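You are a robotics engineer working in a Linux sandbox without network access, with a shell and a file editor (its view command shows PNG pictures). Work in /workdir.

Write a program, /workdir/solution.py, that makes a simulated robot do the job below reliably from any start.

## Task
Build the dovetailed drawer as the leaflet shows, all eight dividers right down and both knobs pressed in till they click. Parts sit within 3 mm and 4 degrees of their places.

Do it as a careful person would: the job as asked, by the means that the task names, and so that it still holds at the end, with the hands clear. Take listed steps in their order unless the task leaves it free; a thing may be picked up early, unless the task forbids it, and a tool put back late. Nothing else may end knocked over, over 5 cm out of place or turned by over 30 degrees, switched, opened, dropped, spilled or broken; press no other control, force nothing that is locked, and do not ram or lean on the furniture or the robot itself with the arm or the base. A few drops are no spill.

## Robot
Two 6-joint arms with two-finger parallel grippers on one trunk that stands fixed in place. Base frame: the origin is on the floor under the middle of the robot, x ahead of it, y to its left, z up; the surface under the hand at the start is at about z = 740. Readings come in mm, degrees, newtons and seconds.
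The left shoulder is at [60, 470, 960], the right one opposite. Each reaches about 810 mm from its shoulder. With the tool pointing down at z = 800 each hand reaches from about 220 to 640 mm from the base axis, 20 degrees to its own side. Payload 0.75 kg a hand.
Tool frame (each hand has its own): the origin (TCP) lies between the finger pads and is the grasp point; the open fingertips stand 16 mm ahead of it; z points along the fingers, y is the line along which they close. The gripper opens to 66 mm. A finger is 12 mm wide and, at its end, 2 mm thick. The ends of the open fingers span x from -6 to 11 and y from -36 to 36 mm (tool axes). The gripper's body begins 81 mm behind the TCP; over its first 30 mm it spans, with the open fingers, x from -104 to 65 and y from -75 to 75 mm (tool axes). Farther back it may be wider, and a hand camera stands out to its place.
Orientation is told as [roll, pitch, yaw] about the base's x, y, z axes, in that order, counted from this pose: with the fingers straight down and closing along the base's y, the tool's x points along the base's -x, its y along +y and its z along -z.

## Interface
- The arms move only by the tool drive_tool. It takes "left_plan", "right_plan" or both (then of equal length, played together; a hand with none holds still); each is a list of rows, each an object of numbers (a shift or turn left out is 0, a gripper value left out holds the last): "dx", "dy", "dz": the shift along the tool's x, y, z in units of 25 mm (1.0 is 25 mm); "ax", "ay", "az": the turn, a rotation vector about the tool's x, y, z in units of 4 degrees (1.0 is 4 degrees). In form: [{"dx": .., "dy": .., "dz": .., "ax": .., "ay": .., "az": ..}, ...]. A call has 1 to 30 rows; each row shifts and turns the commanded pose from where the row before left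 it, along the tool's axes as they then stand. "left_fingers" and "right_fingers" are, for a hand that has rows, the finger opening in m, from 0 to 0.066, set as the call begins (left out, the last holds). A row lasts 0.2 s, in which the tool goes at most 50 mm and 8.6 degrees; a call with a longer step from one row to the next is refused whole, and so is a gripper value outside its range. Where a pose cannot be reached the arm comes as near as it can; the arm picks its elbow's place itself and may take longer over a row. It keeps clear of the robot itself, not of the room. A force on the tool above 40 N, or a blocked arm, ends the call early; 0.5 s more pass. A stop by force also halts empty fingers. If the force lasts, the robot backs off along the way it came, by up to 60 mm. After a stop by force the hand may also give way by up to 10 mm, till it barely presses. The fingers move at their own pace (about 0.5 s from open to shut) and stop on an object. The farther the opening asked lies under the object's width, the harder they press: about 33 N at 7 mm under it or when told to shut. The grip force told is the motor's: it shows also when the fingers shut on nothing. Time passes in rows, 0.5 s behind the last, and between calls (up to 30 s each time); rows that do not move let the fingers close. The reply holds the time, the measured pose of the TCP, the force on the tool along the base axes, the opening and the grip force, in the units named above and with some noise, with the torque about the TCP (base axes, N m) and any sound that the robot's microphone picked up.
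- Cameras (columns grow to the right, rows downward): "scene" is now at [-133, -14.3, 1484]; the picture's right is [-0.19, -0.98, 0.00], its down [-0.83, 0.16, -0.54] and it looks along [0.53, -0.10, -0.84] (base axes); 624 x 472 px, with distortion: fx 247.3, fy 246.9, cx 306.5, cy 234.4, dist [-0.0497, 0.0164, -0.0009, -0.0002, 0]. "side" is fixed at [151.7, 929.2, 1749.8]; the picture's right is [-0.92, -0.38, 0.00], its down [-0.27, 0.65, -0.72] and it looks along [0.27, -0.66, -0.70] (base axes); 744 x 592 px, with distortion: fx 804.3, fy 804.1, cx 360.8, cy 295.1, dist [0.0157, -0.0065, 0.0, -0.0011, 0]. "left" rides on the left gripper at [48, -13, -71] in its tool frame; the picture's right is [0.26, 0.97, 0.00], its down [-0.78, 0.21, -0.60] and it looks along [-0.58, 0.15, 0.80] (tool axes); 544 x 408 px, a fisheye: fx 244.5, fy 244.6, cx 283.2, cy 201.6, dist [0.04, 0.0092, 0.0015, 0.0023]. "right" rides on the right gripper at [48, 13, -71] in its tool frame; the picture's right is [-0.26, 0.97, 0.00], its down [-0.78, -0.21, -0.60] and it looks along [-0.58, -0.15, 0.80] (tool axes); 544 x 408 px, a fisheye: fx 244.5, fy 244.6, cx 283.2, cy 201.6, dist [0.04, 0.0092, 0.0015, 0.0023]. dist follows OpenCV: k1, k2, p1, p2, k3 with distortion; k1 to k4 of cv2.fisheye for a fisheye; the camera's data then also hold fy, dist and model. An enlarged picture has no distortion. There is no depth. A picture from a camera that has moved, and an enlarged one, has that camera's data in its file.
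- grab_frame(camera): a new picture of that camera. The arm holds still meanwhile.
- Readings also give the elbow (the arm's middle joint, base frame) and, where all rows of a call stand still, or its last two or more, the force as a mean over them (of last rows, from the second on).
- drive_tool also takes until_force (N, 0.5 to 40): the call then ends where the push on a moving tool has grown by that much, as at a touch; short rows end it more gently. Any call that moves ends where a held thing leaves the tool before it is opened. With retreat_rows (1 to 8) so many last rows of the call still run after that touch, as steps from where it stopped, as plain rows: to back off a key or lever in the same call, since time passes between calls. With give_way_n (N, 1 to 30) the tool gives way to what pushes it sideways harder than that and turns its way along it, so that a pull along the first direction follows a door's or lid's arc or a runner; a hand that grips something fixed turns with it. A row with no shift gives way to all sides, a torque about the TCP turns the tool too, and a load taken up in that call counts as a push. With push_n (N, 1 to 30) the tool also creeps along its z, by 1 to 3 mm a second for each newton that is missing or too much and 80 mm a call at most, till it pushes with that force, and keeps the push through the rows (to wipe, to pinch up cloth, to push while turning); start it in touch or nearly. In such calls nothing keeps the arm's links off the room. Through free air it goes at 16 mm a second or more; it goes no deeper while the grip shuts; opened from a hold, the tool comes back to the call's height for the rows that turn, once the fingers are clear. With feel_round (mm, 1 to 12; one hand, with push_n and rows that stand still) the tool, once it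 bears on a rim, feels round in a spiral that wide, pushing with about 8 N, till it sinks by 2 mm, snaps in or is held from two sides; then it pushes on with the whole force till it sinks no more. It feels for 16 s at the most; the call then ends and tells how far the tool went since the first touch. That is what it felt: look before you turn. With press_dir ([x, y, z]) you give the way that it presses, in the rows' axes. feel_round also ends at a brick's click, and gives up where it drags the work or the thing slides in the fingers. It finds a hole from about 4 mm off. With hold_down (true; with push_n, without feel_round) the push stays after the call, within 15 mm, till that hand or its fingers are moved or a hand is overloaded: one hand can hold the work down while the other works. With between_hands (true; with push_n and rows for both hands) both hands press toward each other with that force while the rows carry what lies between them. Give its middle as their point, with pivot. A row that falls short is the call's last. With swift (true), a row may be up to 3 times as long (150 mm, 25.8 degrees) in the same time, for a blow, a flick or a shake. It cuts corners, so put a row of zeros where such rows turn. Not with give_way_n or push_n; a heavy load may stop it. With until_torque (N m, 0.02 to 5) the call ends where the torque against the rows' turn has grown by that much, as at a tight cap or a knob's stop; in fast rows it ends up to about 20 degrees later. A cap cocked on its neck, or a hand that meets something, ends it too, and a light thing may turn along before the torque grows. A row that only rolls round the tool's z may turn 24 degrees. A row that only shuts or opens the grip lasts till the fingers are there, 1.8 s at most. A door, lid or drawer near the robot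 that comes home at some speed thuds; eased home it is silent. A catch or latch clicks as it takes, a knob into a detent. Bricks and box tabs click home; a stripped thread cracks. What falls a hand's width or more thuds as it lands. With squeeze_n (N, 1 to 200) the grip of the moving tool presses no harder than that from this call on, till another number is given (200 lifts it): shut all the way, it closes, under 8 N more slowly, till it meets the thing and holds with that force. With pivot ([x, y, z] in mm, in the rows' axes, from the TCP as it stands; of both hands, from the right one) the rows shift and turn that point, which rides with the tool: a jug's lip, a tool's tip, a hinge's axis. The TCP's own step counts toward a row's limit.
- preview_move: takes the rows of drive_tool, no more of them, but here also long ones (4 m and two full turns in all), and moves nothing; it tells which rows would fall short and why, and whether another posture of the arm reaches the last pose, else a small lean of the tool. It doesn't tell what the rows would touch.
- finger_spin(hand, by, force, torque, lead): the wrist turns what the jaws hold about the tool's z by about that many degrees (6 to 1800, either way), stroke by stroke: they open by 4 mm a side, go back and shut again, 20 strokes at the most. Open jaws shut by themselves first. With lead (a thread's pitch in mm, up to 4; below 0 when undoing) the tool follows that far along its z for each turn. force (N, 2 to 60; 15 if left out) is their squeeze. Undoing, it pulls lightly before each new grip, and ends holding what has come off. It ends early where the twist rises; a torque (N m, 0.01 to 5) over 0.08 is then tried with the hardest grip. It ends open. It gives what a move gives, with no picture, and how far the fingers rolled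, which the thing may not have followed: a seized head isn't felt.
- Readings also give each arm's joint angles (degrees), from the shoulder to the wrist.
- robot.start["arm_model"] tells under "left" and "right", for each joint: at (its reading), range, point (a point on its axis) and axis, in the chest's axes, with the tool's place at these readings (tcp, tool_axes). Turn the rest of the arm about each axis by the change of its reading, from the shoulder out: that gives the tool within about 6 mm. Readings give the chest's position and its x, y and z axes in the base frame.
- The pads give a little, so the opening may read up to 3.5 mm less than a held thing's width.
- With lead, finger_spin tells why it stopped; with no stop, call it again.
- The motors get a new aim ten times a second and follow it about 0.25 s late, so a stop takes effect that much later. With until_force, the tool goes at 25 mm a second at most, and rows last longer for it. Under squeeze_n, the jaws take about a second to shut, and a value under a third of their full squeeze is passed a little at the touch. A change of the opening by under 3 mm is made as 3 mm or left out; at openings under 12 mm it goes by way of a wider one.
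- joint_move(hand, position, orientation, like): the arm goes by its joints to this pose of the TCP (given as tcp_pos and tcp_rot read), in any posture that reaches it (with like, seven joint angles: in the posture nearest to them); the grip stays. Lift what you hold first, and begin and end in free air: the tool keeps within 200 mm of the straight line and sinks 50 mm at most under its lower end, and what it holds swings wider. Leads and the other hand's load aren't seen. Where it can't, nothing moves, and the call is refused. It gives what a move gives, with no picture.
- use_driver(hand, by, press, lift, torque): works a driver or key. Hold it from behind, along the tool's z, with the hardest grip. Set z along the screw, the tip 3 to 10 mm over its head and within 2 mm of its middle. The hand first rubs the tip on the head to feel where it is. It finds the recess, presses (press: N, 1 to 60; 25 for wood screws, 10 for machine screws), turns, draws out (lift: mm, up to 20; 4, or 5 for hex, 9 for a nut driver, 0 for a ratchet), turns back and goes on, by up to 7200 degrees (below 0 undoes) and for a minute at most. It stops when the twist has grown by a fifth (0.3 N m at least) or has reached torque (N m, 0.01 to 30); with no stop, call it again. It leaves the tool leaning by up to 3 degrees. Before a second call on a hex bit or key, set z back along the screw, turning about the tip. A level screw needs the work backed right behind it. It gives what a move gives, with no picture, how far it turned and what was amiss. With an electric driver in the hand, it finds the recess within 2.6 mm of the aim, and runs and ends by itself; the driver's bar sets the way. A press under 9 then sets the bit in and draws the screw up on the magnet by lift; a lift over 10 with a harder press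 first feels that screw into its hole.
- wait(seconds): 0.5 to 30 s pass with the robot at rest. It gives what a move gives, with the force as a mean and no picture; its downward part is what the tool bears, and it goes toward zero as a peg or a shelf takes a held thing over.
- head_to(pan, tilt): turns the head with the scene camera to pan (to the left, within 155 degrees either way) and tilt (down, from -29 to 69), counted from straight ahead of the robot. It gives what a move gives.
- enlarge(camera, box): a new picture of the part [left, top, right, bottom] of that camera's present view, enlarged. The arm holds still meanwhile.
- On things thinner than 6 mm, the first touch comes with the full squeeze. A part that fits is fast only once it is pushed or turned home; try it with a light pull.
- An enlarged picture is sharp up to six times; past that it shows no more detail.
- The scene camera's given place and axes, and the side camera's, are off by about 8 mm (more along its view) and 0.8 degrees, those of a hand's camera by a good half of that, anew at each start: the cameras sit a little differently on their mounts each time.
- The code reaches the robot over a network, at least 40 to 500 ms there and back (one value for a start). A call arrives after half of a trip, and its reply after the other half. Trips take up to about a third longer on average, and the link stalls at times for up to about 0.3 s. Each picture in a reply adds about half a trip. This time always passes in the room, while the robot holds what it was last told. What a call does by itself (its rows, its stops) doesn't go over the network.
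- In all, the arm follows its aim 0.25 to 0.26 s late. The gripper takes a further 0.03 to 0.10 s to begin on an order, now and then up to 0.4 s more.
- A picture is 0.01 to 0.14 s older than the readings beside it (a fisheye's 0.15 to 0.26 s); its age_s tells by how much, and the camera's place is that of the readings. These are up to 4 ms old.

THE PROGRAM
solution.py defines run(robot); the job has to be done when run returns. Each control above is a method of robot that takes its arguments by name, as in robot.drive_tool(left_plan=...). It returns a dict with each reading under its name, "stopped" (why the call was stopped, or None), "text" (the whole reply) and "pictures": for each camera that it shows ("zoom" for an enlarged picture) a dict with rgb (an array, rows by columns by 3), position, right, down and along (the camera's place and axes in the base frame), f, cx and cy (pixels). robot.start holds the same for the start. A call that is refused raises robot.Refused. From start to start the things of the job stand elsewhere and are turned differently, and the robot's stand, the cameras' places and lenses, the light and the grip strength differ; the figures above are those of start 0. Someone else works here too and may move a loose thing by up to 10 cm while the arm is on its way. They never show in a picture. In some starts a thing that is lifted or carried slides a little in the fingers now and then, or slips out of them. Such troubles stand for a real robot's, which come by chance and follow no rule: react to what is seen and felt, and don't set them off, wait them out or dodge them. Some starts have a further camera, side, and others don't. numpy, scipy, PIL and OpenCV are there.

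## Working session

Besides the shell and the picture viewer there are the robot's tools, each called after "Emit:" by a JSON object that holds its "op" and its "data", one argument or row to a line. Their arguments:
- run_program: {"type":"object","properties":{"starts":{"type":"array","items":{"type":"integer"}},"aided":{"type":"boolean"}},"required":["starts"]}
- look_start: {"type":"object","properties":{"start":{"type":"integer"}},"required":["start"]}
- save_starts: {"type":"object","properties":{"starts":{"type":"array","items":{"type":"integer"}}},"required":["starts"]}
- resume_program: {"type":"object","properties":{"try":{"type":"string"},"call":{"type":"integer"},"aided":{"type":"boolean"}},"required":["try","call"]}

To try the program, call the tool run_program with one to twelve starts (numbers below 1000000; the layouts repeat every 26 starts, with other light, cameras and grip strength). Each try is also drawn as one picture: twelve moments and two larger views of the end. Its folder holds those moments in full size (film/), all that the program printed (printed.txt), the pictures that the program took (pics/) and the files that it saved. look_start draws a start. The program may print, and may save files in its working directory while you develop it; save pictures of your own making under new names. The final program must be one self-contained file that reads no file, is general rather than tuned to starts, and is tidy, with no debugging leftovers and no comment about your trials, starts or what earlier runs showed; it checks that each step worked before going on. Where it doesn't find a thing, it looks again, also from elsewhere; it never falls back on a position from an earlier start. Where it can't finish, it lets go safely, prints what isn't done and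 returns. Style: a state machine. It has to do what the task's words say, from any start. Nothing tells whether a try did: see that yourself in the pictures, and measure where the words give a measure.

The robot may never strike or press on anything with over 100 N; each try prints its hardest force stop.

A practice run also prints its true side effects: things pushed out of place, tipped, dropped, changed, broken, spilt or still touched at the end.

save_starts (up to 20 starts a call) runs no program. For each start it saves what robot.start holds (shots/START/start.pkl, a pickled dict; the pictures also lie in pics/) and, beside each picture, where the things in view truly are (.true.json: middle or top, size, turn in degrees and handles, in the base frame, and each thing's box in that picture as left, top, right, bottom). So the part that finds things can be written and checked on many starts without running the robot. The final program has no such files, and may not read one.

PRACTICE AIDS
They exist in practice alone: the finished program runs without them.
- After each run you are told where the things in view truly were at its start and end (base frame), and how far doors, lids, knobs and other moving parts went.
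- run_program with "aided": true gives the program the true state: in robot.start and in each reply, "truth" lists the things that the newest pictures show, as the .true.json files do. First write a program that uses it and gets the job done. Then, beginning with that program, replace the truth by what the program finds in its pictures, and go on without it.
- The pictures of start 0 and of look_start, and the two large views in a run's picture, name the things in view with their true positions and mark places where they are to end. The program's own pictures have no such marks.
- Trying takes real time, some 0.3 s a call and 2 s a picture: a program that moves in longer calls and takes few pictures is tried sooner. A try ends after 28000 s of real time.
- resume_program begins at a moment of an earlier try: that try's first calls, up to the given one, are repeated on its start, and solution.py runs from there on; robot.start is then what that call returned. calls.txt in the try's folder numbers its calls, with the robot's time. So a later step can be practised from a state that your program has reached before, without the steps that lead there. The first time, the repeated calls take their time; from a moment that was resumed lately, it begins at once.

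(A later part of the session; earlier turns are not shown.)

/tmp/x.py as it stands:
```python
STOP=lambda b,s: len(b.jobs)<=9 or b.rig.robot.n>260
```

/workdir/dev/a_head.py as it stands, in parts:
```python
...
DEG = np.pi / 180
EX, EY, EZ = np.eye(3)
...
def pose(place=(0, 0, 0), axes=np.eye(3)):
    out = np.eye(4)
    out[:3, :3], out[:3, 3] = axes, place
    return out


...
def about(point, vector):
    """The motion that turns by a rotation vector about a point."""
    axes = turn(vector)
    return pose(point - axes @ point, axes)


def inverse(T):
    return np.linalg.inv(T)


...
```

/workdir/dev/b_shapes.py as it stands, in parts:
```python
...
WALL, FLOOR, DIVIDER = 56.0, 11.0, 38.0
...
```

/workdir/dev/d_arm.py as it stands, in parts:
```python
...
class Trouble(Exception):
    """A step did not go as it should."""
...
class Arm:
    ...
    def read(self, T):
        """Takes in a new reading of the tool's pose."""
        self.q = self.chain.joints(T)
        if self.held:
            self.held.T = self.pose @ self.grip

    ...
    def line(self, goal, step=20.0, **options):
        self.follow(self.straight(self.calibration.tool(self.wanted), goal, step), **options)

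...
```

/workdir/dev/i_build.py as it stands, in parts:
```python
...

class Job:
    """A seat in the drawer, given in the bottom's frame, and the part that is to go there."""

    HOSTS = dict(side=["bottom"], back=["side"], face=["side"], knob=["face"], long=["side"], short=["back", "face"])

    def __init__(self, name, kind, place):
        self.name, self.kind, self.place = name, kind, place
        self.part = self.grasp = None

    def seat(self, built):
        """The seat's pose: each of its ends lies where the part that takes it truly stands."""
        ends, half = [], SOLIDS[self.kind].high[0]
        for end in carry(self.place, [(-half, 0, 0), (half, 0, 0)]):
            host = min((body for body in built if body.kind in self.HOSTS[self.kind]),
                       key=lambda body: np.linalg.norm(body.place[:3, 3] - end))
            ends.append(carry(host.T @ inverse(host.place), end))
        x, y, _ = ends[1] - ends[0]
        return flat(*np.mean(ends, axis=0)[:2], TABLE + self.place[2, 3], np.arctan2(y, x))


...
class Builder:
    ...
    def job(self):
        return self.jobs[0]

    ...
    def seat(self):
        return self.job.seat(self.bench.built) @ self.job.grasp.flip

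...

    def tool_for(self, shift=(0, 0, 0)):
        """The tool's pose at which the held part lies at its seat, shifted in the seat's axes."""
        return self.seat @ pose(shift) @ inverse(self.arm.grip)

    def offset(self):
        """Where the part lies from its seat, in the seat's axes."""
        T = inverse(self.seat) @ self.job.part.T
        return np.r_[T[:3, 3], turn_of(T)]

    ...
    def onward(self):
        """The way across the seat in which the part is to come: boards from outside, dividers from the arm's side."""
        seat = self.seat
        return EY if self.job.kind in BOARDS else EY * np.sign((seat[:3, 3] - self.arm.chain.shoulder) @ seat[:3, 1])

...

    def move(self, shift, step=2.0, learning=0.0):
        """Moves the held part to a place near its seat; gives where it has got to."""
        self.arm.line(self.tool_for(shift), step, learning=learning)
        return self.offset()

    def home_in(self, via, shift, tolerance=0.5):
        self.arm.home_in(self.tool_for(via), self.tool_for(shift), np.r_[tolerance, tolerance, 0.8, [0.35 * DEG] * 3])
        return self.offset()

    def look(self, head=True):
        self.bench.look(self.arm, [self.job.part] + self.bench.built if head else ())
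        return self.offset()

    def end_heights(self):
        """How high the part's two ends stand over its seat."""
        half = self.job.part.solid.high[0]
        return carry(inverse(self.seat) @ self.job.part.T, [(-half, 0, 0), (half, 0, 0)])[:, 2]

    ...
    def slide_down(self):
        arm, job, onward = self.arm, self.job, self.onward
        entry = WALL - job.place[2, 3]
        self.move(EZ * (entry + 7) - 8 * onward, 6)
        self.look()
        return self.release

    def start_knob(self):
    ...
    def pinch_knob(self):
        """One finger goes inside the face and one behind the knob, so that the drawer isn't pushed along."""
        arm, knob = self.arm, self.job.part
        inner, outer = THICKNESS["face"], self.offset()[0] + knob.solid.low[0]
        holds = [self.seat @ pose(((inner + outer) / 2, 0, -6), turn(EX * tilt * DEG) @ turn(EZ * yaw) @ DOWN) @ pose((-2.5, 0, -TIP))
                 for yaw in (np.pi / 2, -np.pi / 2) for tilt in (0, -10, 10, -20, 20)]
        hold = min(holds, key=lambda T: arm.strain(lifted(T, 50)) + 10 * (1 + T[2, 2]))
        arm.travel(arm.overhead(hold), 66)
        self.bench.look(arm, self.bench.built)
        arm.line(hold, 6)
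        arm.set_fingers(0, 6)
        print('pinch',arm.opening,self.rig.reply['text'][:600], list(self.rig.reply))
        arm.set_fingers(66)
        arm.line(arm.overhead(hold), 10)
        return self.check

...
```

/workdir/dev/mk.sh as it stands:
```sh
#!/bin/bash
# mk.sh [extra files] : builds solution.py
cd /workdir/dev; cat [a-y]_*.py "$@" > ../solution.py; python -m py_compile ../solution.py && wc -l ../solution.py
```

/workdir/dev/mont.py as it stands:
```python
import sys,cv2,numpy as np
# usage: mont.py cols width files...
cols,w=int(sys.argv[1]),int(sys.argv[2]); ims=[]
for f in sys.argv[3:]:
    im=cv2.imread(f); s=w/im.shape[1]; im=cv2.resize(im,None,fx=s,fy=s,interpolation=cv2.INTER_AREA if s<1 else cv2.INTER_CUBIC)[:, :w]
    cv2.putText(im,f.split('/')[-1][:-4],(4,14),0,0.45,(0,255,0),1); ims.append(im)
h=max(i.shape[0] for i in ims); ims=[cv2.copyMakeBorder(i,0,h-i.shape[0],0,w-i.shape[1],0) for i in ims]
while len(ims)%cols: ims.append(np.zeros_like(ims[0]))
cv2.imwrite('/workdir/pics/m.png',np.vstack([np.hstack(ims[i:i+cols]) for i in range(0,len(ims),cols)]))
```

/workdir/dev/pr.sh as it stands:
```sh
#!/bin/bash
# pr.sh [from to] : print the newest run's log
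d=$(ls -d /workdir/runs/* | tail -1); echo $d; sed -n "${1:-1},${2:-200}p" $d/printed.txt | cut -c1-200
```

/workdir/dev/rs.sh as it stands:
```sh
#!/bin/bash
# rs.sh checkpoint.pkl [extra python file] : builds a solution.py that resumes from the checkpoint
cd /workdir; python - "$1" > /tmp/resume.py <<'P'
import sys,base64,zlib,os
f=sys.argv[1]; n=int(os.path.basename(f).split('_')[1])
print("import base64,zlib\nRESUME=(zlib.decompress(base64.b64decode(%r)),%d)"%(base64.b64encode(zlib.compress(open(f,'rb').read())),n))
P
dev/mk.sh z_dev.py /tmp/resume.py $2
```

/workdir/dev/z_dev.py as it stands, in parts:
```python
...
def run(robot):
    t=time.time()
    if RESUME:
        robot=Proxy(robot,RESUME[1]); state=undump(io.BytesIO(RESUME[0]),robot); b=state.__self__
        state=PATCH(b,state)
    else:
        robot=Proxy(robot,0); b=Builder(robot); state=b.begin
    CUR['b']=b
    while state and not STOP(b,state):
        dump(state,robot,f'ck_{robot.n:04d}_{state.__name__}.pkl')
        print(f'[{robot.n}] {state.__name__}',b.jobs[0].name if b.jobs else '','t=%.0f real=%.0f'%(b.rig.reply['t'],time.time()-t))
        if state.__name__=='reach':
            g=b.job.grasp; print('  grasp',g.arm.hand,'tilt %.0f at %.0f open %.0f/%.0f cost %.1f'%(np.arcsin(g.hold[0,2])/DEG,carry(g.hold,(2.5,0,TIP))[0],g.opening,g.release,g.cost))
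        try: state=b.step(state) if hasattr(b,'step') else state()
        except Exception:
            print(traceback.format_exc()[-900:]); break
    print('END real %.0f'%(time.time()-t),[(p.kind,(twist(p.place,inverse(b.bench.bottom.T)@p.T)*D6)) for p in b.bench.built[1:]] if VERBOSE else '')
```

```bash
cd /workdir/dev; python - <<'P'
s=open('i_build.py').read()
s=s.replace('''    def tool_for(self, shift=(0, 0, 0)):
        """The tool's pose at which the held part lies at its seat, shifted in the seat's axes."""
        return self.seat @ pose(shift) @ inverse(self.arm.grip)
''','''    def tool_for(self, shift=(0, 0, 0), lean=0.0):
        """The tool's pose at which the held part lies at its seat, shifted in the seat's axes and leaning onward."""
        onward = self.onward
        return self.seat @ pose(shift) @ about(3 * onward, np.cross(EZ, onward) * lean * DEG) @ inverse(self.arm.grip)
''')
s=s.replace('''    def move(self, shift, step=2.0, learning=0.0):
        """Moves the held part to a place near its seat; gives where it has got to."""
        self.arm.line(self.tool_for(shift), step, learning=learning)
        return self.offset()

    def home_in(self, via, shift, tolerance=0.5):
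        self.arm.home_in(self.tool_for(via), self.tool_for(shift), np.r_[tolerance, tolerance, 0.8, [0.35 * DEG] * 3])
''','''    def move(self, shift, step=2.0, learning=0.0, lean=0.0):
        """Moves the held part to a place near its seat; gives where it has got to."""
        self.arm.line(self.tool_for(shift, lean), step, learning=learning)
        return self.offset()

    def home_in(self, via, shift, tolerance=0.5, lean=0.0):
        self.arm.home_in(self.tool_for(via, lean), self.tool_for(shift, lean), np.r_[tolerance, tolerance, 0.8, [0.35 * DEG] * 3])
''')
s=s.replace('''        arm, job, onward = self.arm, self.job, self.onward
        entry = WALL - job.place[2, 3]
        self.move(EZ * (entry + 7) - 8 * onward, 6)
        self.look()
        return self.release
''','''        """The divider leans, so that one lower edge dips into both grooves and is drawn to their far walls."""
        onward, rim = self.onward, WALL - FLOOR
        self.move(EZ * (rim + 8) - 7 * onward, 6, 0.3, LEAN)
        self.look()
        self.home_in(EZ * (rim + 8) - 7 * onward, EZ * (rim + 2) - 3.5 * onward, 0.7, LEAN)
        self.move(EZ * (rim - 2.5) - 2.5 * onward, 1.5, lean=LEAN)
        self.move(EZ * (rim - 4) + 3 * onward, 1, lean=LEAN)
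        self.look()
        print('ends',self.end_heights())
        self.move(EZ * (rim - 6) + onward, 5)
        self.look()
        print('ends',self.end_heights())
        if self.end_heights().max() > rim - 2:
            raise Trouble(f"{self.job.name} stands on the rim")
        self.move(EZ * -3, 3)
        self.look()
        print('ends',self.end_heights())
        return self.release
''')
s=s.replace('''class Job:
''','''LEAN = 10.0


class Job:
''')
open('i_build.py','w').write(s)
P
echo 'STOP=lambda b,s: len(b.jobs)<=7 or b.rig.robot.n>260' > /tmp/x.py; cd ..; dev/rs.sh runs/024_start0/ck_0176_check.pkl /tmp/x.py
```

```text
1712 ../solution.py
```

Emit:
{"op": "resume_program", "data": {
  "try": "024_start0",
  "call": 176
}}

```text
start 0: the program ran to its end; ended at 501 s after 74 calls; force stops 0; side effects: none; picture: runs/025_start0/film.png
truly, at the start (base frame, mm): oak drawer bottom middle [594.0, -27.0, 745.0], turned -17.0 degrees; dovetailed side middle [572.0, 128.0, 768.0], turned -108.0 degrees; dovetailed side middle [576.0, -176.0, 768.0], turned 85.0 degrees; ash back board middle [518.0, 373.0, 768.0], turned -25.0 degrees; walnut face board middle [606.0, -478.0, 768.0], turned -169.0 degrees; long divider middle [526.0, 263.0, 767.0], turned 0.0 degrees; long divider middle [526.0, 228.0, 767.0], turned 0.0 degrees; long divider middle [525.0, 193.0, 767.0], turned 0.0 degrees; short divider middle [563.0, -266.0, 767.0], turned -2.0 degrees; short divider middle [562.0, -301.0, 767.0], turned -2.0 degrees; short divider middle [561.0, -336.0, 767.0], turned -2.0 degrees; short divider middle [560.0, -371.0, 767.0], turned -2.0 degrees; short divider middle [559.0, -406.0, 767.0], turned -2.0 degrees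; turned knob middle [714.0, -283.0, 760.0], turned -72.0 degrees; turned knob middle [732.0, -340.0, 760.0], turned -72.0 degrees; wide grooved holder middle [561.0, -336.0, 749.0], turned -92.0 degrees
truly, at the end (base frame, mm): oak drawer bottom middle [376.0, -21.0, 745.0], turned 0.0 degrees; dovetailed side middle [255.0, -21.0, 768.0], turned 0.0 degrees; dovetailed side middle [498.0, -21.0, 768.0], turned -180.0 degrees; ash back board middle [376.0, 64.0, 768.0], turned 180.0 degrees; walnut face board middle [376.0, -105.0, 768.0], turned 0.0 degrees; long divider middle [526.0, 265.0, 767.0], turned -1.0 degrees; long divider middle [377.0, -60.0, 770.0], turned 0.0 degrees; long divider middle [525.0, 195.0, 767.0], turned 0.0 degrees; short divider middle [563.0, -266.0, 767.0], turned -2.0 degrees; short divider middle [562.0, -301.0, 767.0], turned -2.0 degrees; short divider middle [561.0, -336.0, 767.0], turned -2.0 degrees; short divider middle [560.0, -371.0, 767.0], turned -2.0 degrees; short divider middle [559.0, -406.0, 767.0], turned -2.0 degrees; turned knob middle [435.0, -122.0, 768.0], turned 0.0 degrees; turned knob middle [317.0, -122.0, 768.0], turned 0.0 degrees; wide grooved holder middle [561.0, -336.0, 749.0], turned -92.0 degrees
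  look 228 corr [-0.6  1.3 -0.3 -0.1  0.0  0.0] sup 0.70 0.78 part 0.59/199 grip [ 0.1  0.0  0.1  0.0 -0.3 -0.0]  off [  1.3 -11.1  67.8  -0.0  -0.1   0.1] 3s
[230] slide_down long divider 1 t=466 real=92
  move 231 l 8 miss [-0.6 -0.0 -0.2  0.1  0.3 -0.0] F [-9.0 25.0  0.0] w 4.8  off [  2.7 -11.6  53.2 -10.1  -0.3  -0.1]
  look 231 corr [-0.2  1.0 -0.2  0.0 -0.1 -0.0] sup 0.71 0.74 part 0.57/201 grip [ 0.1  0.0 -0.2  0.0  0.0 -0.0]  off [  2.9 -12.5  53.3 -10.1  -0.1  -0.0] 2s
  move 234 l 7 miss [-0.0 -1.4  3.4 -0.4  0.1  0.2] F [-2.0  7.0  2.0] w 4.8  off [ 2.8 -8.8 50.8 -9.6 -0.1  0.2]
  move 235 l 7 miss [ 1.3 -6.0  0.8 -0.6 -0.2  0.2] F [-2.0  6.0  3.0] w 4.8  off [ 1.2 -4.1 48.4 -9.4  0.2  0.2]
  move 236 l 7 miss [ 2.2 -6.5 -0.8 -0.0  0.2 -0.2] F [-2.0  4.0  2.0] w 4.8  off [  0.5  -3.8  46.6 -10.0  -0.2  -0.3]
  move 237 l 7 miss [ 2.9 -7.1  2.0 -0.0  0.1 -0.1] F [-10.0  22.0   3.0] w 4.8  off [ -0.0  -2.8  45.0 -10.0  -0.1  -0.1]
  move 238 l 14 miss [ 4.5 -6.7  3.4 -0.1  0.0 -0.3] F [-3.0 10.0  5.0] w 4.8  off [ 0.1 -2.1 44.9 -9.9  0.0 -0.3]
  look 238 corr [-0.1  1.2  0.3  0.0 -0.0  0.1] sup 0.72 0.73 part 0.59/203 grip [ 0.0 -0.0 -0.1 -0.0 -0.4  0.1]  off [ 0.5 -3.5 45.1 -9.9 -0.4 -0.3] 2s
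ends [ 44.3  45.9]
  move 241 l 9 miss [ 2.9 -3.3 -2.6  1.0  0.2  0.1] F [  9.0 -22.0  -2.0] w 4.8  off [-2.8  3.6 36.3 -1.0 -0.2  0.1]
  look 241 corr [-0.1  0.8 -0.5  0.0 -0.0 -0.2] sup 0.73 0.77 part 0.61/200 grip [ 0.4  0.0  0.0  0.2 -2.1 -0.3]  off [-0.5  0.3 34.9 -1.1 -2.2 -0.1] 3s
ends [ 30.3  39.5]
  move 244 l 15 miss [ 2.7 -4.8  2.8  0.5 -0.2  0.0] F [-1.0 -4.0 11.0] w 4.8  off [-2.9  4.4 -0.1 -0.5  0.2  0.0]
  look 244 corr [ 0.0  1.1 -0.1  0.1 -0.1 -0.1] sup 0.72 0.80 part 0.63/177 grip [ 0.1  0.0 -0.1  0.1 -0.6 -0.2]  off [-0.8  0.3 -0.4 -0.7 -0.4 -0.1] 3s
ends [-1.2  0.5]
[246] release long divider 1 t=495 real=124
  move 248 l 6 miss [ 1.8 -5.3 -2.3  0.6  0.3 -0.2] F [ 0.0 -1.0 -7.0] w 23.7 
[248] check long divider 1 t=500 real=128
  look 248 corr [-0.4  0.7  0.1 -0.1 -0.1 -0.1] sup 0.72 0.76 part 0.59/230  2s
checked [-0.9  0.3 -0.2 -0.0 -0.2  0.0]
END real 130 [('side', array([ 3.1, -0.2,  0.0,  0.0,  0.0,  0.0])), ('side', array([ 2.1,  0.3,  0.0,  0.0,  0.0, -0.1])), ('back', array([ 2.6,  2.2,  0.0,  0.0,  0.0, -0.2])), ('face', array([ 2.8, -0.3,  0.0,  0.0,  0.0, -0.1])), ('knob', array([ 2.9, -0.6, -0.3,  0.1, -0.0, -0.3])), ('knob', array([ 2.2, -0.4, -0.1,  0.0,  0.0, -0.2])), ('long', array([ 3.5, -0.3,  0.0,  0.0,  0.0, -0.1]))]
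```

```bash
cd /workdir; dev/pr.sh 1 62; cd runs/025_start0; python ../../dev/mont.py 1 1300 L_0231.jpg L_0238.jpg L_0241.jpg
```

```text
/workdir/runs/025_start0
[176] check knob 1 t=354 real=0
  look 176 corr [-0.5 -0.6  0.4  0.0 -0.0  0.0] sup 0.74 0.81 part 0.77/92  3s
checked [-0.2 -0.1 -0.3 -0.0 -0.1 -0.1]
[178] choose knob 2 t=354 real=3
[178] reach knob 2 t=354 real=3
  grasp right tilt 35 at -19 open 46/46 cost 4.0
  move 180 r 37 miss [ 1.6 -0.2  0.4 -0.1 -0.1 -0.3] F [-20.0  -3.0   1.0] w 46.1 
  look 180 corr [ 0.3 -0.0  0.1 -0.1 -0.0 -0.0] sup 0.67 0.77 part 0.68/144  2s
[182] take knob 2 t=366 real=10
  move 183 r 5 miss [-0.4  1.8  0.7  0.3  0.1  0.0] F [ 5.0  1.0  4.0] w 46.1 
  look 183 corr [-0.2 -0.0  0.1 -0.1  0.0  0.0] sup 0.71 part 0.75/96  1s
  move 185 r 4 miss [ 0.2  1.2  0.1  0.0  0.2  0.1] F [-20.0  -2.0   4.0] w 46.1 
  move 187 r 7 miss [-0.2 -1.0 -2.6 -0.2  0.1 -0.2] F [-3.0 -1.0 -6.0] w 22.4  off [-225.2 -428.6   60.4   -0.1    0.4  -71.8]
  look 187 corr [-0.1  0.1  0.7 -0.0 -0.1  0.0] sup 0.65 part 0.58/92 grip [ 0.4 -0.0 -0.9  0.0 -0.4  0.0]  off [-225.4 -427.8   61.7   -0.4    0.0  -71.8] 1s
[188] bring knob 2 t=376 real=17
  move 189 r 22 miss [ 0.5 -2.3 -0.5 -0.3 -0.0 -0.1] F [-8.0 -6.0  2.0] w 22.4  off [-32.4  -0.6  62.4  -0.0   0.3  -0.1]
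  look 189 corr [-0.5  0.1  0.5  0.1 -0.1  0.1] sup 0.75 0.81 part 0.70/164 grip [-0.2 -0.1  0.6  0.0  0.2  0.0]  off [-31.6  -0.4  62.5  -0.1   0.4   0.0] 3s
[191] start_knob knob 2 t=382 real=23
  move 192 r 6 miss [-0.2 -1.5 -0.2 -0.1  0.0 -0.0] F [-7.0 -6.0  6.0] w 22.4  off [-23.5   0.2   4.7   0.0   0.1  -0.0]
  look 192 corr [-0.5 -0.5 -0.6  0.4 -0.0  0.1] sup 0.76 0.81 part 0.71/159 grip [-0.1 -0.1  0.1  0.0  0.0  0.1]  off [-23.9   0.6   4.4   0.0  -0.3  -0.0] 3s
  move 195 r 7 miss [ 0.6  0.1 -0.1  0.3 -0.1  0.2] F [-5.0 -6.0  4.0] w 22.4  off [-12.8  -0.6   0.0  -0.1  -0.3   0.2]
  move 196 r 8 miss [ 0.1  0.1  0.2 -0.1 -0.3 -0.3] F [-8.0 -6.0  4.0] w 22.4  off [-12.9  -0.3   0.1  -0.3   0.1  -0.3]
  look 196 corr [-0.6 -0.3  0.1  0.0 -0.1  0.0] sup 0.76 0.82 part 0.76/144 grip [ 0.0  0.0  0.0 -0.0  0.0 -0.0]  off [-13.2   0.3   0.2  -0.3   0.2  -0.3] 3s
  move 199 r 8 miss [-0.4  0.4 -0.0  0.1 -0.3 -0.0] F [-6.0 -7.0  5.0] w 22.4  off [-12.6   0.3   0.0  -0.3  -0.1  -0.0]
  move 200 r 9 miss [ 0.4 -0.8 -1.1 -0.3 -0.2 -0.2] F [-7.0 -8.0  4.0] w 22.4  off [-0.8 -0.5 -1.2 -0.2  0.3 -0.2]
  look 200 corr [-0.4 -0.1  0.4 -0.0 -0.1 -0.0] sup 0.70 0.81 part 0.72/125 grip [-0.0  0.0 -0.0  0.0  0.1  0.0]  off [-1.7 -0.5 -0.8 -0.3  0.5 -0.2] 3s
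[202] release knob 2 t=399 real=43
  move 204 r 6 miss [-0.0 -0.2 -2.7 -0.4 -0.2 -0.1] F [-2.0 -1.0 -7.0] w 46.4 
[204] check knob 2 t=404 real=47
  look 204 corr [-0.5  0.2  0.7 -0.4 -0.0  0.0] sup 0.77 0.81 part 0.76/125  3s
checked [-1.9 -0.1 -0.9 -0.0 -0.4 -0.1]
[206] pinch_knob knob 2 t=404 real=50
  move 207 r 23 miss [ 0.1  0.1 -0.7 -0.2 -0.1 -0.1] F [ 8.0 11.0 -3.0] w 65.9 
  look 207 corr [-0.4 -0.6  0.4  0.2 -0.1  0.0] sup 0.76 0.82 part 0.73/61  2s
  move 210 r 10 miss [-0.8  0.6  0.4 -0.1  0.1  0.2] F [ 2.0  3.0  4.0] w 65.9 
   SOUND 211 heard snap
pinch 43.2 t: 422.9
left_tcp_pos: [328.8, 564.9, 1042.5]
left_tcp_rot: [-1.1, -0.5, 17.6]
left_contact_force: [-0.2, -0.6, 1.1]
left_mean force: [-0.1, -0.02, 0.1]
left_ft_torque: [-0.01, -0.01, -0.01]
left_width: 37.8
left_finger_force: 0.1
left_joint angles: [-20.2, -14.1, 0.0, 108.5, 1.1, 85.2, -2.7]
left_elbow: [45.9, 464.9, 1265.1]
right_tcp_pos: [308.3, -115.2, 782.5]
right_tcp_rot: [-2.2, -3.8, 177.1]
right_contact_force: [-0.9, -0.4, 6.4]
right_mean force: [-0.47, -0.28, 7.59]
right_ft_torque: [0.04, -0.12, -0.03]
right_width: 43.2
right_finger_force: 33.3
right_joint angles: [53.1, 32.3, 0.0, 99 ['stopped', 'text', 't', 'left_tcp_pos', 'left_tcp_rot', 'left_contact_force', 'left_mean force', 'left_ft_torque', 'left_width', 'left_finger_force', 'left_jo
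  move 213 r 6 miss [ 0.9 -1.1 -1.9 -0.2 -0.1 -0.3] F [-2.0 -2.0 -7.0] w 65.9 
[213] check knob 2 t=427 real=64
  look 213 corr [-0.5 -0.7  0.1  0.1 -0.1  0.0] sup 0.76 0.82 part 0.76/65  3s
checked [-0.2 -0.2 -0.1  0.0 -0.0 -0.0]
[215] choose long divider 1 t=427 real=67
[215] reach long divider 1 t=427 real=68
  grasp left tilt -20 at 20 open 20/24 cost 2.1
  move 217 r 44 miss [ 0.5 -1.1 -1.4 -0.5 -0.2 -0.3] F [-9.0  4.0 -6.0] w 65.9 
```

View /workdir/pics/m.png

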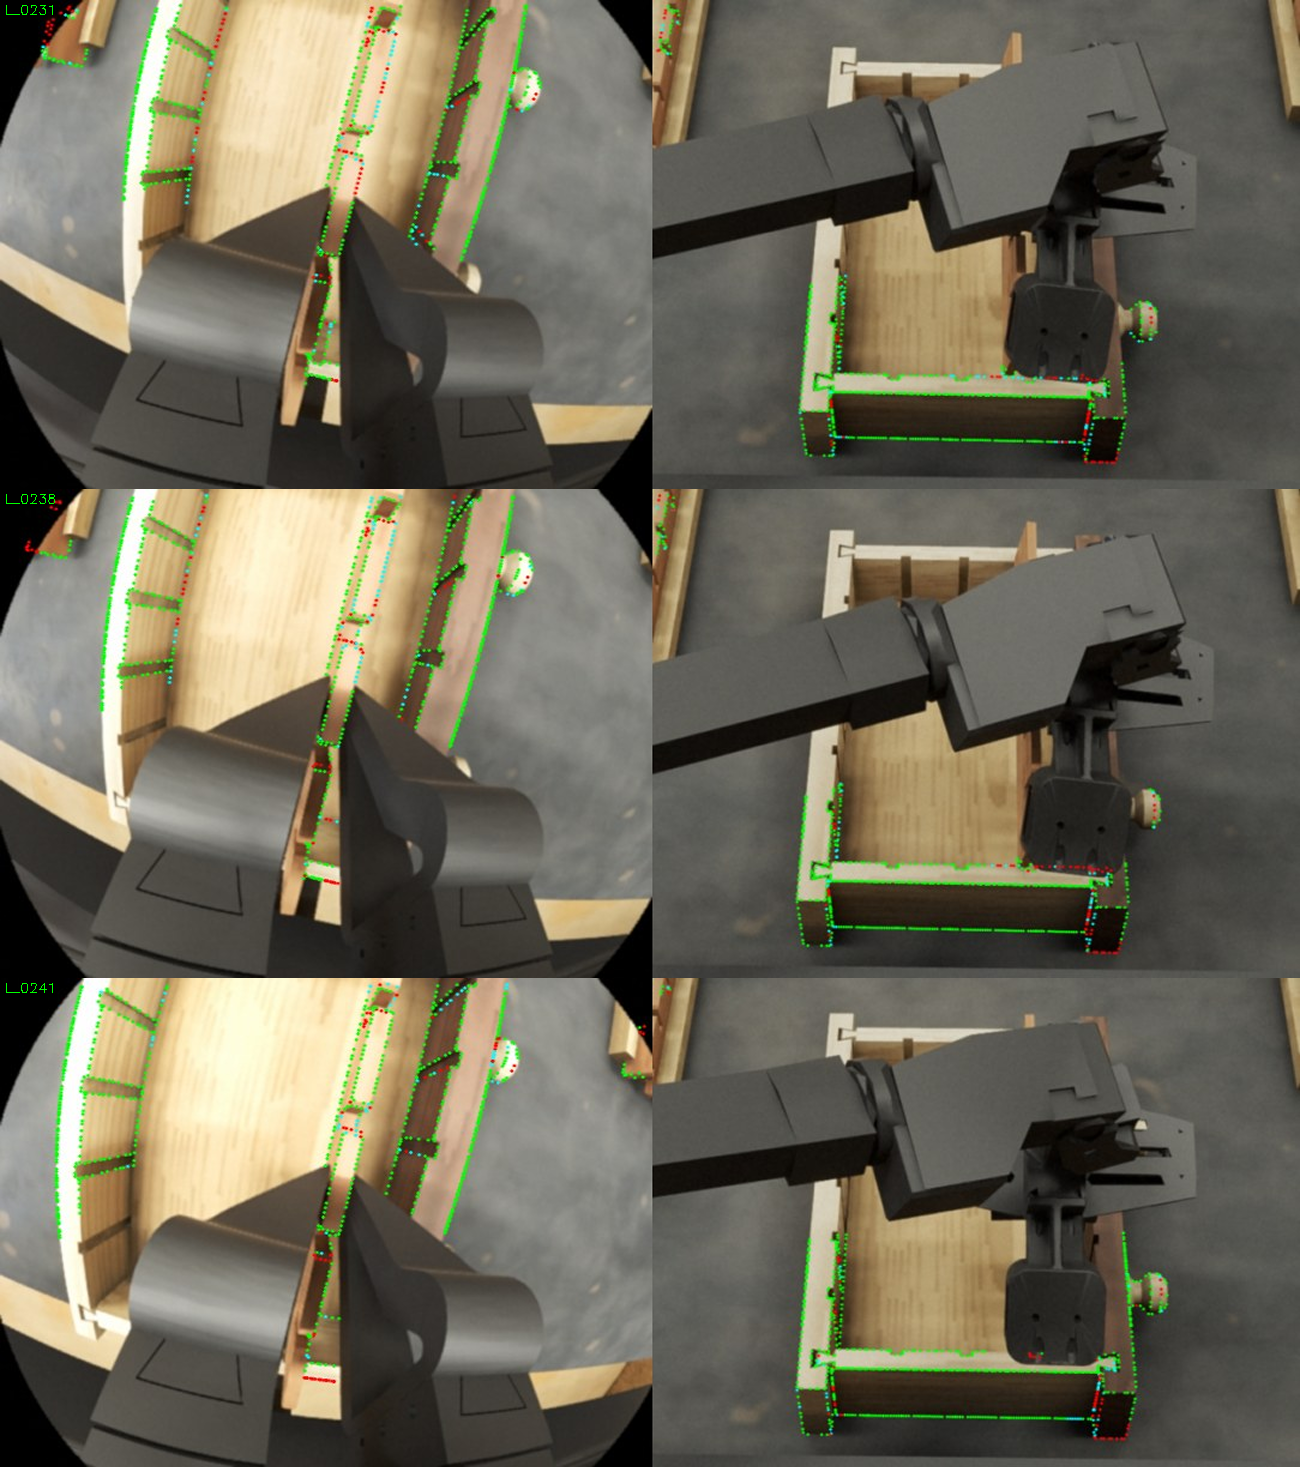

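```bash
cd /workdir/dev; python - <<'P'
s=open('i_build.py').read()
s=s.replace('''EY * np.sign((seat[:3, 3] - self.arm.chain.shoulder) @ seat[:3, 1])''','''EY * np.sign((self.arm.chain.shoulder - seat[:3, 3]) @ seat[:3, 1])''')
s=s.replace('''        self.home_in(EZ * (rim + 8) - 7 * onward, EZ * (rim + 2) - 3.5 * onward, 0.7, LEAN)
        self.move(EZ * (rim - 2.5) - 2.5 * onward, 1.5, lean=LEAN)
        self.move(EZ * (rim - 4) + 3 * onward, 1, lean=LEAN)
''','''        self.home_in(EZ * (rim + 7) - 11 * onward, EZ * (rim + 1.5) - 5 * onward, 0.7, LEAN)
        self.move(EZ * (rim - 2.5) - 1 * onward, 1.5, lean=LEAN)
        self.move(EZ * (rim - 4) + 4 * onward, 1, lean=LEAN)
''')
s=s.replace("        print('pinch',arm.opening,self.rig.reply['text'][:600], list(self.rig.reply))\n","")
open('i_build.py','w').write(s)
P
echo 'STOP=lambda b,s: len(b.jobs)<=3 or b.rig.robot.n>460' > /tmp/x.py; cd ..; ls runs/025_start0/ck* | tail -4; dev/rs.sh runs/025_start0/ck_0248_check.pkl /tmp/x.py
```

```text
runs/025_start0/ck_0227_bring.pkl
runs/025_start0/ck_0230_slide_down.pkl
runs/025_start0/ck_0246_release.pkl
runs/025_start0/ck_0248_check.pkl
1711 ../solution.py
```

Emit:
{"op": "resume_program", "data": {
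  "try": "025_start0",
  "call": 248
}}

```text
start 0: the program ran to its end; ended at 547 s after 28 calls; force stops 0; side effects: drawer long0 is still touched; picture: runs/026_start0/film.png
truly, at the start (base frame, mm): oak drawer bottom middle [594.0, -27.0, 745.0], turned -17.0 degrees; dovetailed side middle [572.0, 128.0, 768.0], turned -108.0 degrees; dovetailed side middle [576.0, -176.0, 768.0], turned 85.0 degrees; ash back board middle [518.0, 373.0, 768.0], turned -25.0 degrees; walnut face board middle [606.0, -478.0, 768.0], turned -169.0 degrees; long divider middle [526.0, 263.0, 767.0], turned 0.0 degrees; long divider middle [526.0, 228.0, 767.0], turned 0.0 degrees; long divider middle [525.0, 193.0, 767.0], turned 0.0 degrees; short divider middle [563.0, -266.0, 767.0], turned -2.0 degrees; short divider middle [562.0, -301.0, 767.0], turned -2.0 degrees; short divider middle [561.0, -336.0, 767.0], turned -2.0 degrees; short divider middle [560.0, -371.0, 767.0], turned -2.0 degrees; short divider middle [559.0, -406.0, 767.0], turned -2.0 degrees; turned knob middle [714.0, -283.0, 760.0], turned -72.0 degrees; turned knob middle [732.0, -340.0, 760.0], turned -72.0 degrees; wide grooved holder middle [561.0, -336.0, 749.0], turned -92.0 degrees
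truly, at the end (base frame, mm): oak drawer bottom middle [376.0, -20.0, 745.0], turned 0.0 degrees; dovetailed side middle [255.0, -20.0, 768.0], turned 0.0 degrees; dovetailed side middle [498.0, -20.0, 768.0], turned -180.0 degrees; ash back board middle [376.0, 64.0, 768.0], turned 180.0 degrees; walnut face board middle [376.0, -105.0, 768.0], turned 0.0 degrees; long divider middle [377.0, -18.0, 812.0], turned -1.0 degrees; long divider middle [377.0, -59.0, 770.0], turned 0.0 degrees; long divider middle [525.0, 195.0, 767.0], turned 0.0 degrees; short divider middle [563.0, -266.0, 767.0], turned -2.0 degrees; short divider middle [562.0, -301.0, 767.0], turned -2.0 degrees; short divider middle [561.0, -336.0, 767.0], turned -2.0 degrees; short divider middle [560.0, -371.0, 767.0], turned -2.0 degrees; short divider middle [559.0, -406.0, 767.0], turned -2.0 degrees; turned knob middle [435.0, -122.0, 768.0], turned 0.0 degrees; turned knob middle [317.0, -121.0, 768.0], turned 0.0 degrees; narrow grooved holder middle [525.0, 230.0, 749.0], turned -91.0 degrees
ve 260 l 17 miss [ 0.6 -1.1 -0.9  0.2  0.2  0.3] F [-10.0  20.0  -1.0] w 4.8  off [-0.5 10.9 68.0 -0.2 -0.2  0.3]
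  look 260 corr [-0.5  0.5  0.0  0.0 -0.1  0.1] sup 0.71 0.78 part 0.59/225 grip [ 0.1  0.1  0.1  0.0 -0.3  0.0]  off [-0.3 10.6 67.9 -0.2 -0.4  0.3] 3s
[262] slide_down long divider 2 t=522 real=26
  move 263 l 8 miss [-0.0 -0.6 -1.9  0.4  0.2 -0.1] F [ 10.0 -18.0  -3.0] w 4.8  off [ 0.2  7.3 51.5  9.6 -0.2 -0.1]
  look 263 corr [-0.2  1.0 -0.7 -0.1 -0.1 -0.1] sup 0.74 0.79 part 0.62/226 grip [-0.0 -0.0  0.1  0.1  0.1  0.1]  off [ 0.3  6.4 50.8  9.6 -0.0 -0.2] 3s
  move 266 l 7 miss [-0.6 -1.1  0.3  0.2 -0.0 -0.1] F [  8.0 -16.0  -2.0] w 4.8  off [ 0.5  6.0 47.4  9.8  0.0 -0.1]
  move 267 l 8 miss [-0.4 -1.1 -1.1  0.1  0.1  0.1] F [ 10.0 -16.0  -3.0] w 4.8  off [ 0.4  6.0 45.9  9.9 -0.1  0.1]
  move 268 l 8 miss [-1.1  0.8 -1.8  0.3  0.2  0.0] F [  9.0 -17.0  -4.0] w 4.8  off [ 1.2  4.0 45.2  9.7 -0.2  0.0]
  move 269 l 8 miss [ 0.4  0.5  0.1 -0.0  0.1 -0.1] F [  9.0 -18.0  -3.0] w 4.8  off [-0.4  4.5 47.1 10.0 -0.1 -0.1]
  move 270 l 4 miss [ 0.2 -0.2  1.3 -0.2 -0.1 -0.3] F [  9.0 -17.0  -4.0] w 4.8  off [-0.2  1.4 44.4 10.2  0.1 -0.3]
  move 271 l 6 miss [-1.1 -1.7  3.2 -0.6 -0.1 -0.1] F [  8.0 -18.0  -3.0] w 4.8  off [ 1.0 -1.9 44.8 10.6  0.1 -0.1]
  look 271 corr [-0.2  0.8 -0.0  0.0 -0.1  0.0] sup 0.72 0.78 part 0.60/224 grip [ 0.6  0.1 -0.1 -0.1 -2.3 -0.4]  off [ 2.1 -2.1 44.2 10.7 -2.1  0.1] 3s
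ends [ 39.8  48.5]
  move 274 l 10 miss [ 1.2  0.5  3.6 -0.3 -0.4 -0.1] F [-7.0 16.0  3.0] w 4.8  off [-1.4 -1.3 42.7  0.3  0.4 -0.1]
  look 274 corr [ 0.0  1.0  0.0 -0.1  0.0 -0.1] sup 0.70 0.79 part 0.57/221 grip [ 0.0 -0.1  0.0 -0.1 -0.9  0.4]  off [-0.8 -1.9 42.4  0.3 -0.5 -0.5] 3s
ends [ 41.3  43.4]
Traceback (most recent call last):
  File "solution.py", line 1705, in run
    try: state=b.step(state) if hasattr(b,'step') else state()
                                                       ~~~~~^^
  File "solution.py", line 1564, in slide_down
    raise Trouble(f"{self.job.name} stands on the rim")
<run_path>.Trouble: long divider 2 stands on the rim

END real 60 [('side', array([ 3.2, -0.4,  0.0,  0.0,  0.0,  0.2])), ('side', array([ 2.1,  0.7,  0.0,  0.0,  0.0,  0.1])), ('back', array([ 2.3,  1.6,  0.0,  0.0,  0.0, -0.0])), ('face', array([ 2.9, -0.7,  0.0,  0.0,  0.0, -0.1])), ('knob', array([ 2.7, -0.9, -0.3,  0.1, -0.0, -0.3])), ('knob', array([ 2.4, -0.7, -0.1,  0.0,  0.0, -0.2])), ('long', array([ 3.4, -0.1,  0.0,  0.0,  0.0, -0.1]))]
```

```bash
cd /workdir; dev/pr.sh 1 150 | cut -c1-170
```

```text
/workdir/runs/026_start0
[248] check long divider 1 t=500 real=0
  look 248 corr [-0.3  0.7  0.1 -0.1 -0.1 -0.1] sup 0.73 0.76 part 0.61/232  3s
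checked [-0.9  0.3 -0.2 -0.0 -0.2  0.0]
[250] choose long divider 2 t=500 real=3
[250] reach long divider 2 t=500 real=4
  grasp left tilt -10 at 20 open 28/28 cost 0.9
  move 251 l 18 miss [ 3.5 -4.1 -0.6  0.8 -0.3 -0.4] F [-12.0   6.0   1.0] w 27.8 
  look 251 corr [ 0.6  0.6  0.1  0.0  0.0 -0.2] sup 0.70 0.76 part 0.62/357  2s
[253] take long divider 2 t=507 real=10
  move 254 l 3 miss [ 3.7 -3.1  0.7  0.4 -0.0 -0.5] F [ 3.0 -2.0  4.0] w 27.8 
  look 254 corr [-0.3  1.0 -0.6 -0.2  0.0 -0.0] sup 0.66 part 0.49/246  1s
  move 256 l 4 miss [ 2.0 -2.4  0.7  0.2  0.2 -0.2] F [ 3.0 -1.0  5.0] w 27.8 
  move 258 l 7 miss [ 0.6 -0.9 -2.7  0.2  0.4  0.0] F [-2.0  2.0 -8.0] w 4.8  off [-150.6 -284.6   66.3   -0.6   -0.3   -0.2]
  look 258 corr [-0.0  0.9 -0.2 -0.0 -0.0 -0.1] sup 0.72 part 0.52/181 grip [-1.9  0.1  0.1  0.0  0.2  0.1]  off [-149.7 -284.9   65.8   -0.6   -0.0   -0.6] 1s
[259] bring long divider 2 t=517 real=19
  move 260 l 17 miss [ 0.6 -1.1 -0.9  0.2  0.2  0.3] F [-10.0  20.0  -1.0] w 4.8  off [-0.5 10.9 68.0 -0.2 -0.2  0.3]
  look 260 corr [-0.5  0.5  0.0  0.0 -0.1  0.1] sup 0.71 0.78 part 0.59/225 grip [ 0.1  0.1  0.1  0.0 -0.3  0.0]  off [-0.3 10.6 67.9 -0.2 -0.4  0.3] 3s
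[262] slide_down long divider 2 t=522 real=26
  move 263 l 8 miss [-0.0 -0.6 -1.9  0.4  0.2 -0.1] F [ 10.0 -18.0  -3.0] w 4.8  off [ 0.2  7.3 51.5  9.6 -0.2 -0.1]
  look 263 corr [-0.2  1.0 -0.7 -0.1 -0.1 -0.1] sup 0.74 0.79 part 0.62/226 grip [-0.0 -0.0  0.1  0.1  0.1  0.1]  off [ 0.3  6.4 50.8  9.6 -0.0 -0.2] 3s
  move 266 l 7 miss [-0.6 -1.1  0.3  0.2 -0.0 -0.1] F [  8.0 -16.0  -2.0] w 4.8  off [ 0.5  6.0 47.4  9.8  0.0 -0.1]
  move 267 l 8 miss [-0.4 -1.1 -1.1  0.1  0.1  0.1] F [ 10.0 -16.0  -3.0] w 4.8  off [ 0.4  6.0 45.9  9.9 -0.1  0.1]
  move 268 l 8 miss [-1.1  0.8 -1.8  0.3  0.2  0.0] F [  9.0 -17.0  -4.0] w 4.8  off [ 1.2  4.0 45.2  9.7 -0.2  0.0]
  move 269 l 8 miss [ 0.4  0.5  0.1 -0.0  0.1 -0.1] F [  9.0 -18.0  -3.0] w 4.8  off [-0.4  4.5 47.1 10.0 -0.1 -0.1]
  move 270 l 4 miss [ 0.2 -0.2  1.3 -0.2 -0.1 -0.3] F [  9.0 -17.0  -4.0] w 4.8  off [-0.2  1.4 44.4 10.2  0.1 -0.3]
  move 271 l 6 miss [-1.1 -1.7  3.2 -0.6 -0.1 -0.1] F [  8.0 -18.0  -3.0] w 4.8  off [ 1.0 -1.9 44.8 10.6  0.1 -0.1]
  look 271 corr [-0.2  0.8 -0.0  0.0 -0.1  0.0] sup 0.72 0.78 part 0.60/224 grip [ 0.6  0.1 -0.1 -0.1 -2.3 -0.4]  off [ 2.1 -2.1 44.2 10.7 -2.1  0.1] 3s
ends [ 39.8  48.5]
  move 274 l 10 miss [ 1.2  0.5  3.6 -0.3 -0.4 -0.1] F [-7.0 16.0  3.0] w 4.8  off [-1.4 -1.3 42.7  0.3  0.4 -0.1]
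  look 274 corr [ 0.0  1.0  0.0 -0.1  0.0 -0.1] sup 0.70 0.79 part 0.57/221 grip [ 0.0 -0.1  0.0 -0.1 -0.9  0.4]  off [-0.8 -1.9 42.4  0.3 -0.5 -0.5] 3s
ends [ 41.3  43.4]
Traceback (most recent call last):
  File "solution.py", line 1705, in run
    try: state=b.step(state) if hasattr(b,'step') else state()
                                                       ~~~~~^^
  File "solution.py", line 1564, in slide_down
    raise Trouble(f"{self.job.name} stands on the rim")
<run_path>.Trouble: long divider 2 stands on the rim

END real 60 [('side', array([ 3.2, -0.4,  0.0,  0.0,  0.0,  0.2])), ('side', array([ 2.1,  0.7,  0.0,  0.0,  0.0,  0.1])), ('back', array([ 2.3,  1.6,  0.0,  0.0,  0.0, -
```

```bash
cd /workdir/runs/026_start0; ls pics | tail -12; python ../../dev/mont.py 1 1400 L_0263.jpg L_0271.jpg L_0274.jpg
```

```text
309_left.json
309_left.png
310_zoom.json
310_zoom.png
317_left.json
317_left.png
318_zoom.json
318_zoom.png
320_left.json
320_left.png
321_zoom.json
321_zoom.png
```

View /workdir/pics/m.png

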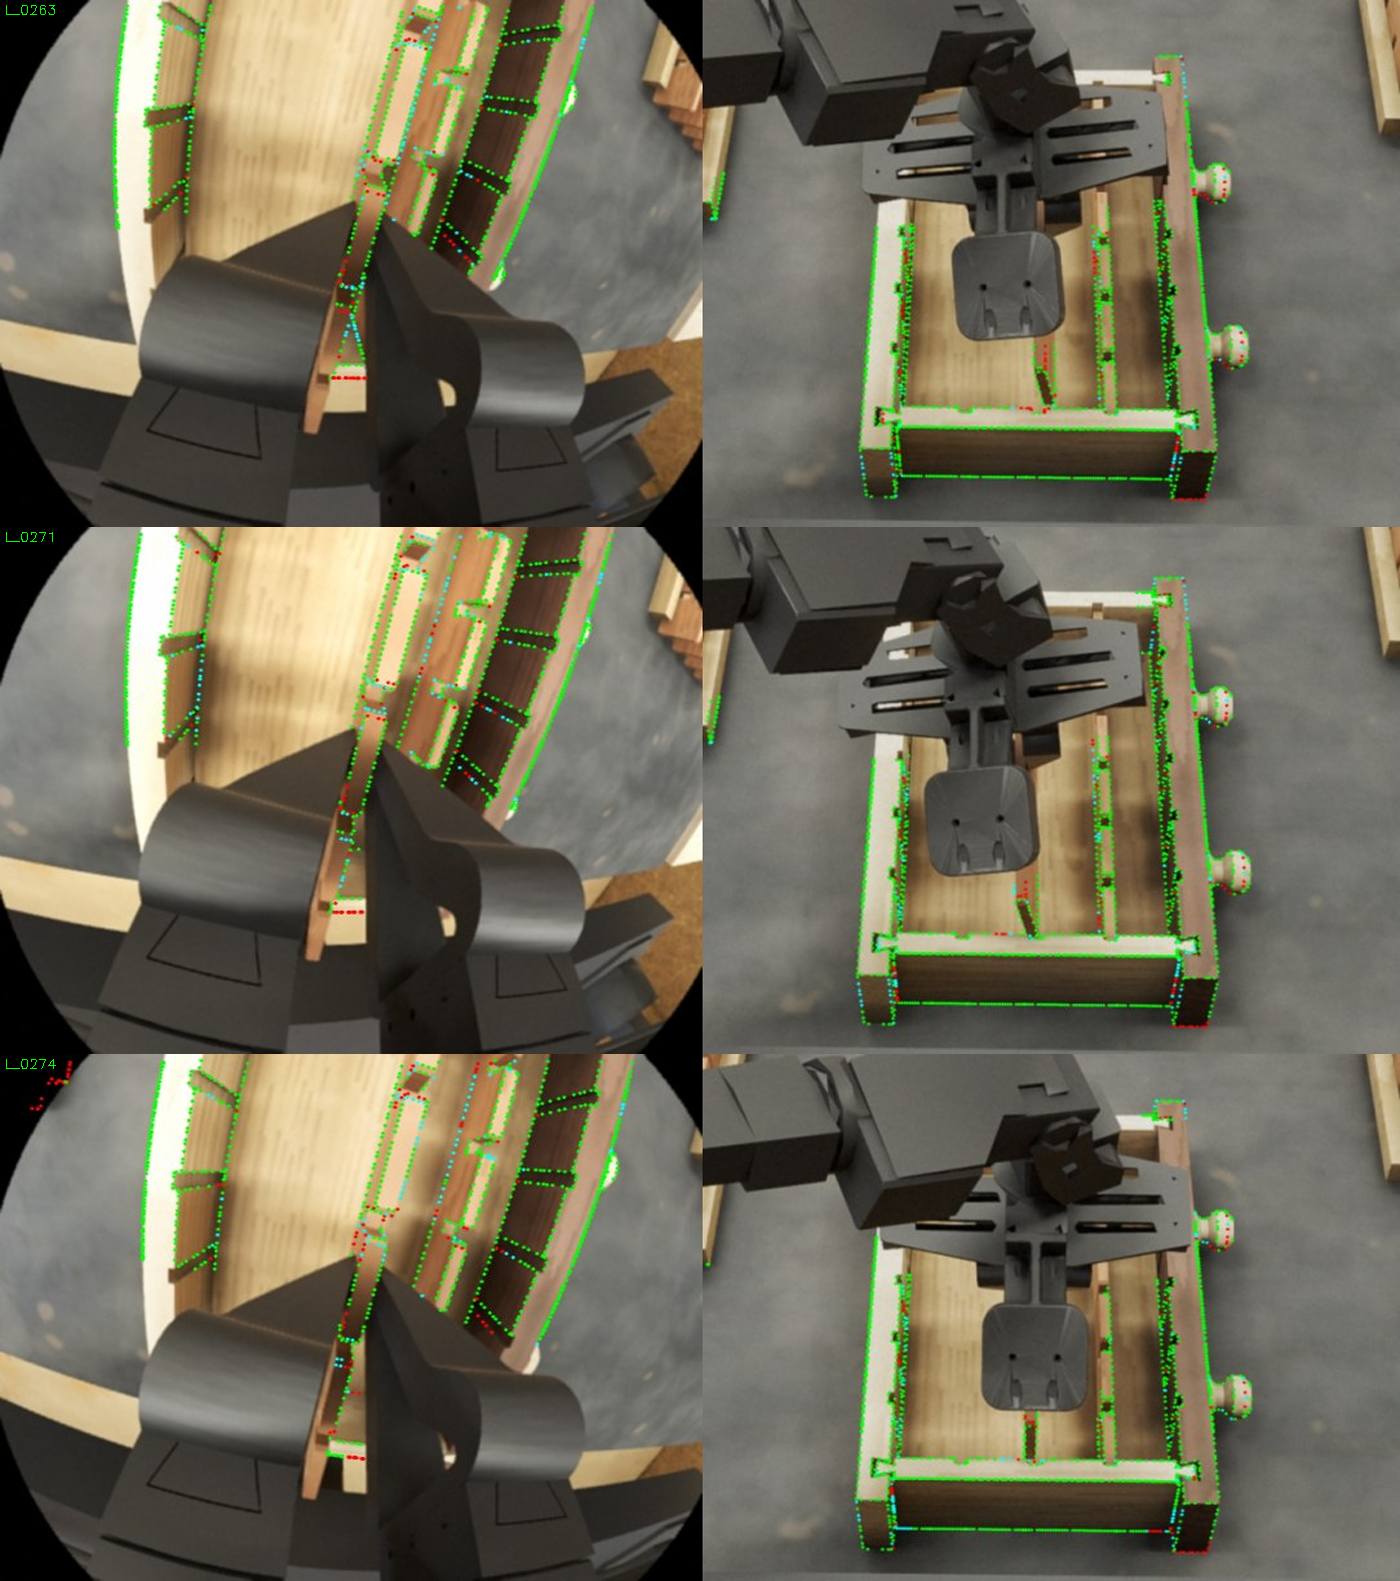

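```bash
cd /workdir; cat > /tmp/x.py <<'P'
VERBOSE=False; DUMP_LOOKS=False
def trial(b,dx,dy,lean):
    onward, rim = b.onward, WALL - FLOOR
    e=EX*dx+onward*dy
    b.move(EZ * (rim + 8) - 7 * onward, 6, 0.3, lean)
    b.look()
    o0=b.home_in(EZ * (rim + 8) - 7 * onward+e, EZ * (rim + 2) - 4.5 * onward+e, 0.7, lean)
    o1=b.move(EZ * (rim - 7) + 1 * onward+e, 1.5, lean=lean)
    o2=b.move(EZ * (rim - 10)+e, 6)
    b.look()
    print('TRIAL',dx,dy,lean,o0[:3],o1[:3],o2[:3],'ends',b.end_heights())
    b.move(EZ*(rim+12),4)
def PATCH(b,state):
    for dx,dy,lean in[(0,0,22),(1.2,0,22),(-1.2,0,22),(0,2,22),(0,-2,22),(2.2,0,22),(-2.2,0,22),(0,0,22),(0,0,28),(1.2,1,28),(-1.2,-1,28)]:
        trial(b,dx,dy,lean)
    return None
P
sed -i 's/        state=PATCH(b,state)/        CUR["b"]=b; state=PATCH(b,state)/' dev/z_dev.py
dev/rs.sh runs/026_start0/ck_0262_slide_down.pkl /tmp/x.py
```

```text
1726 ../solution.py
```

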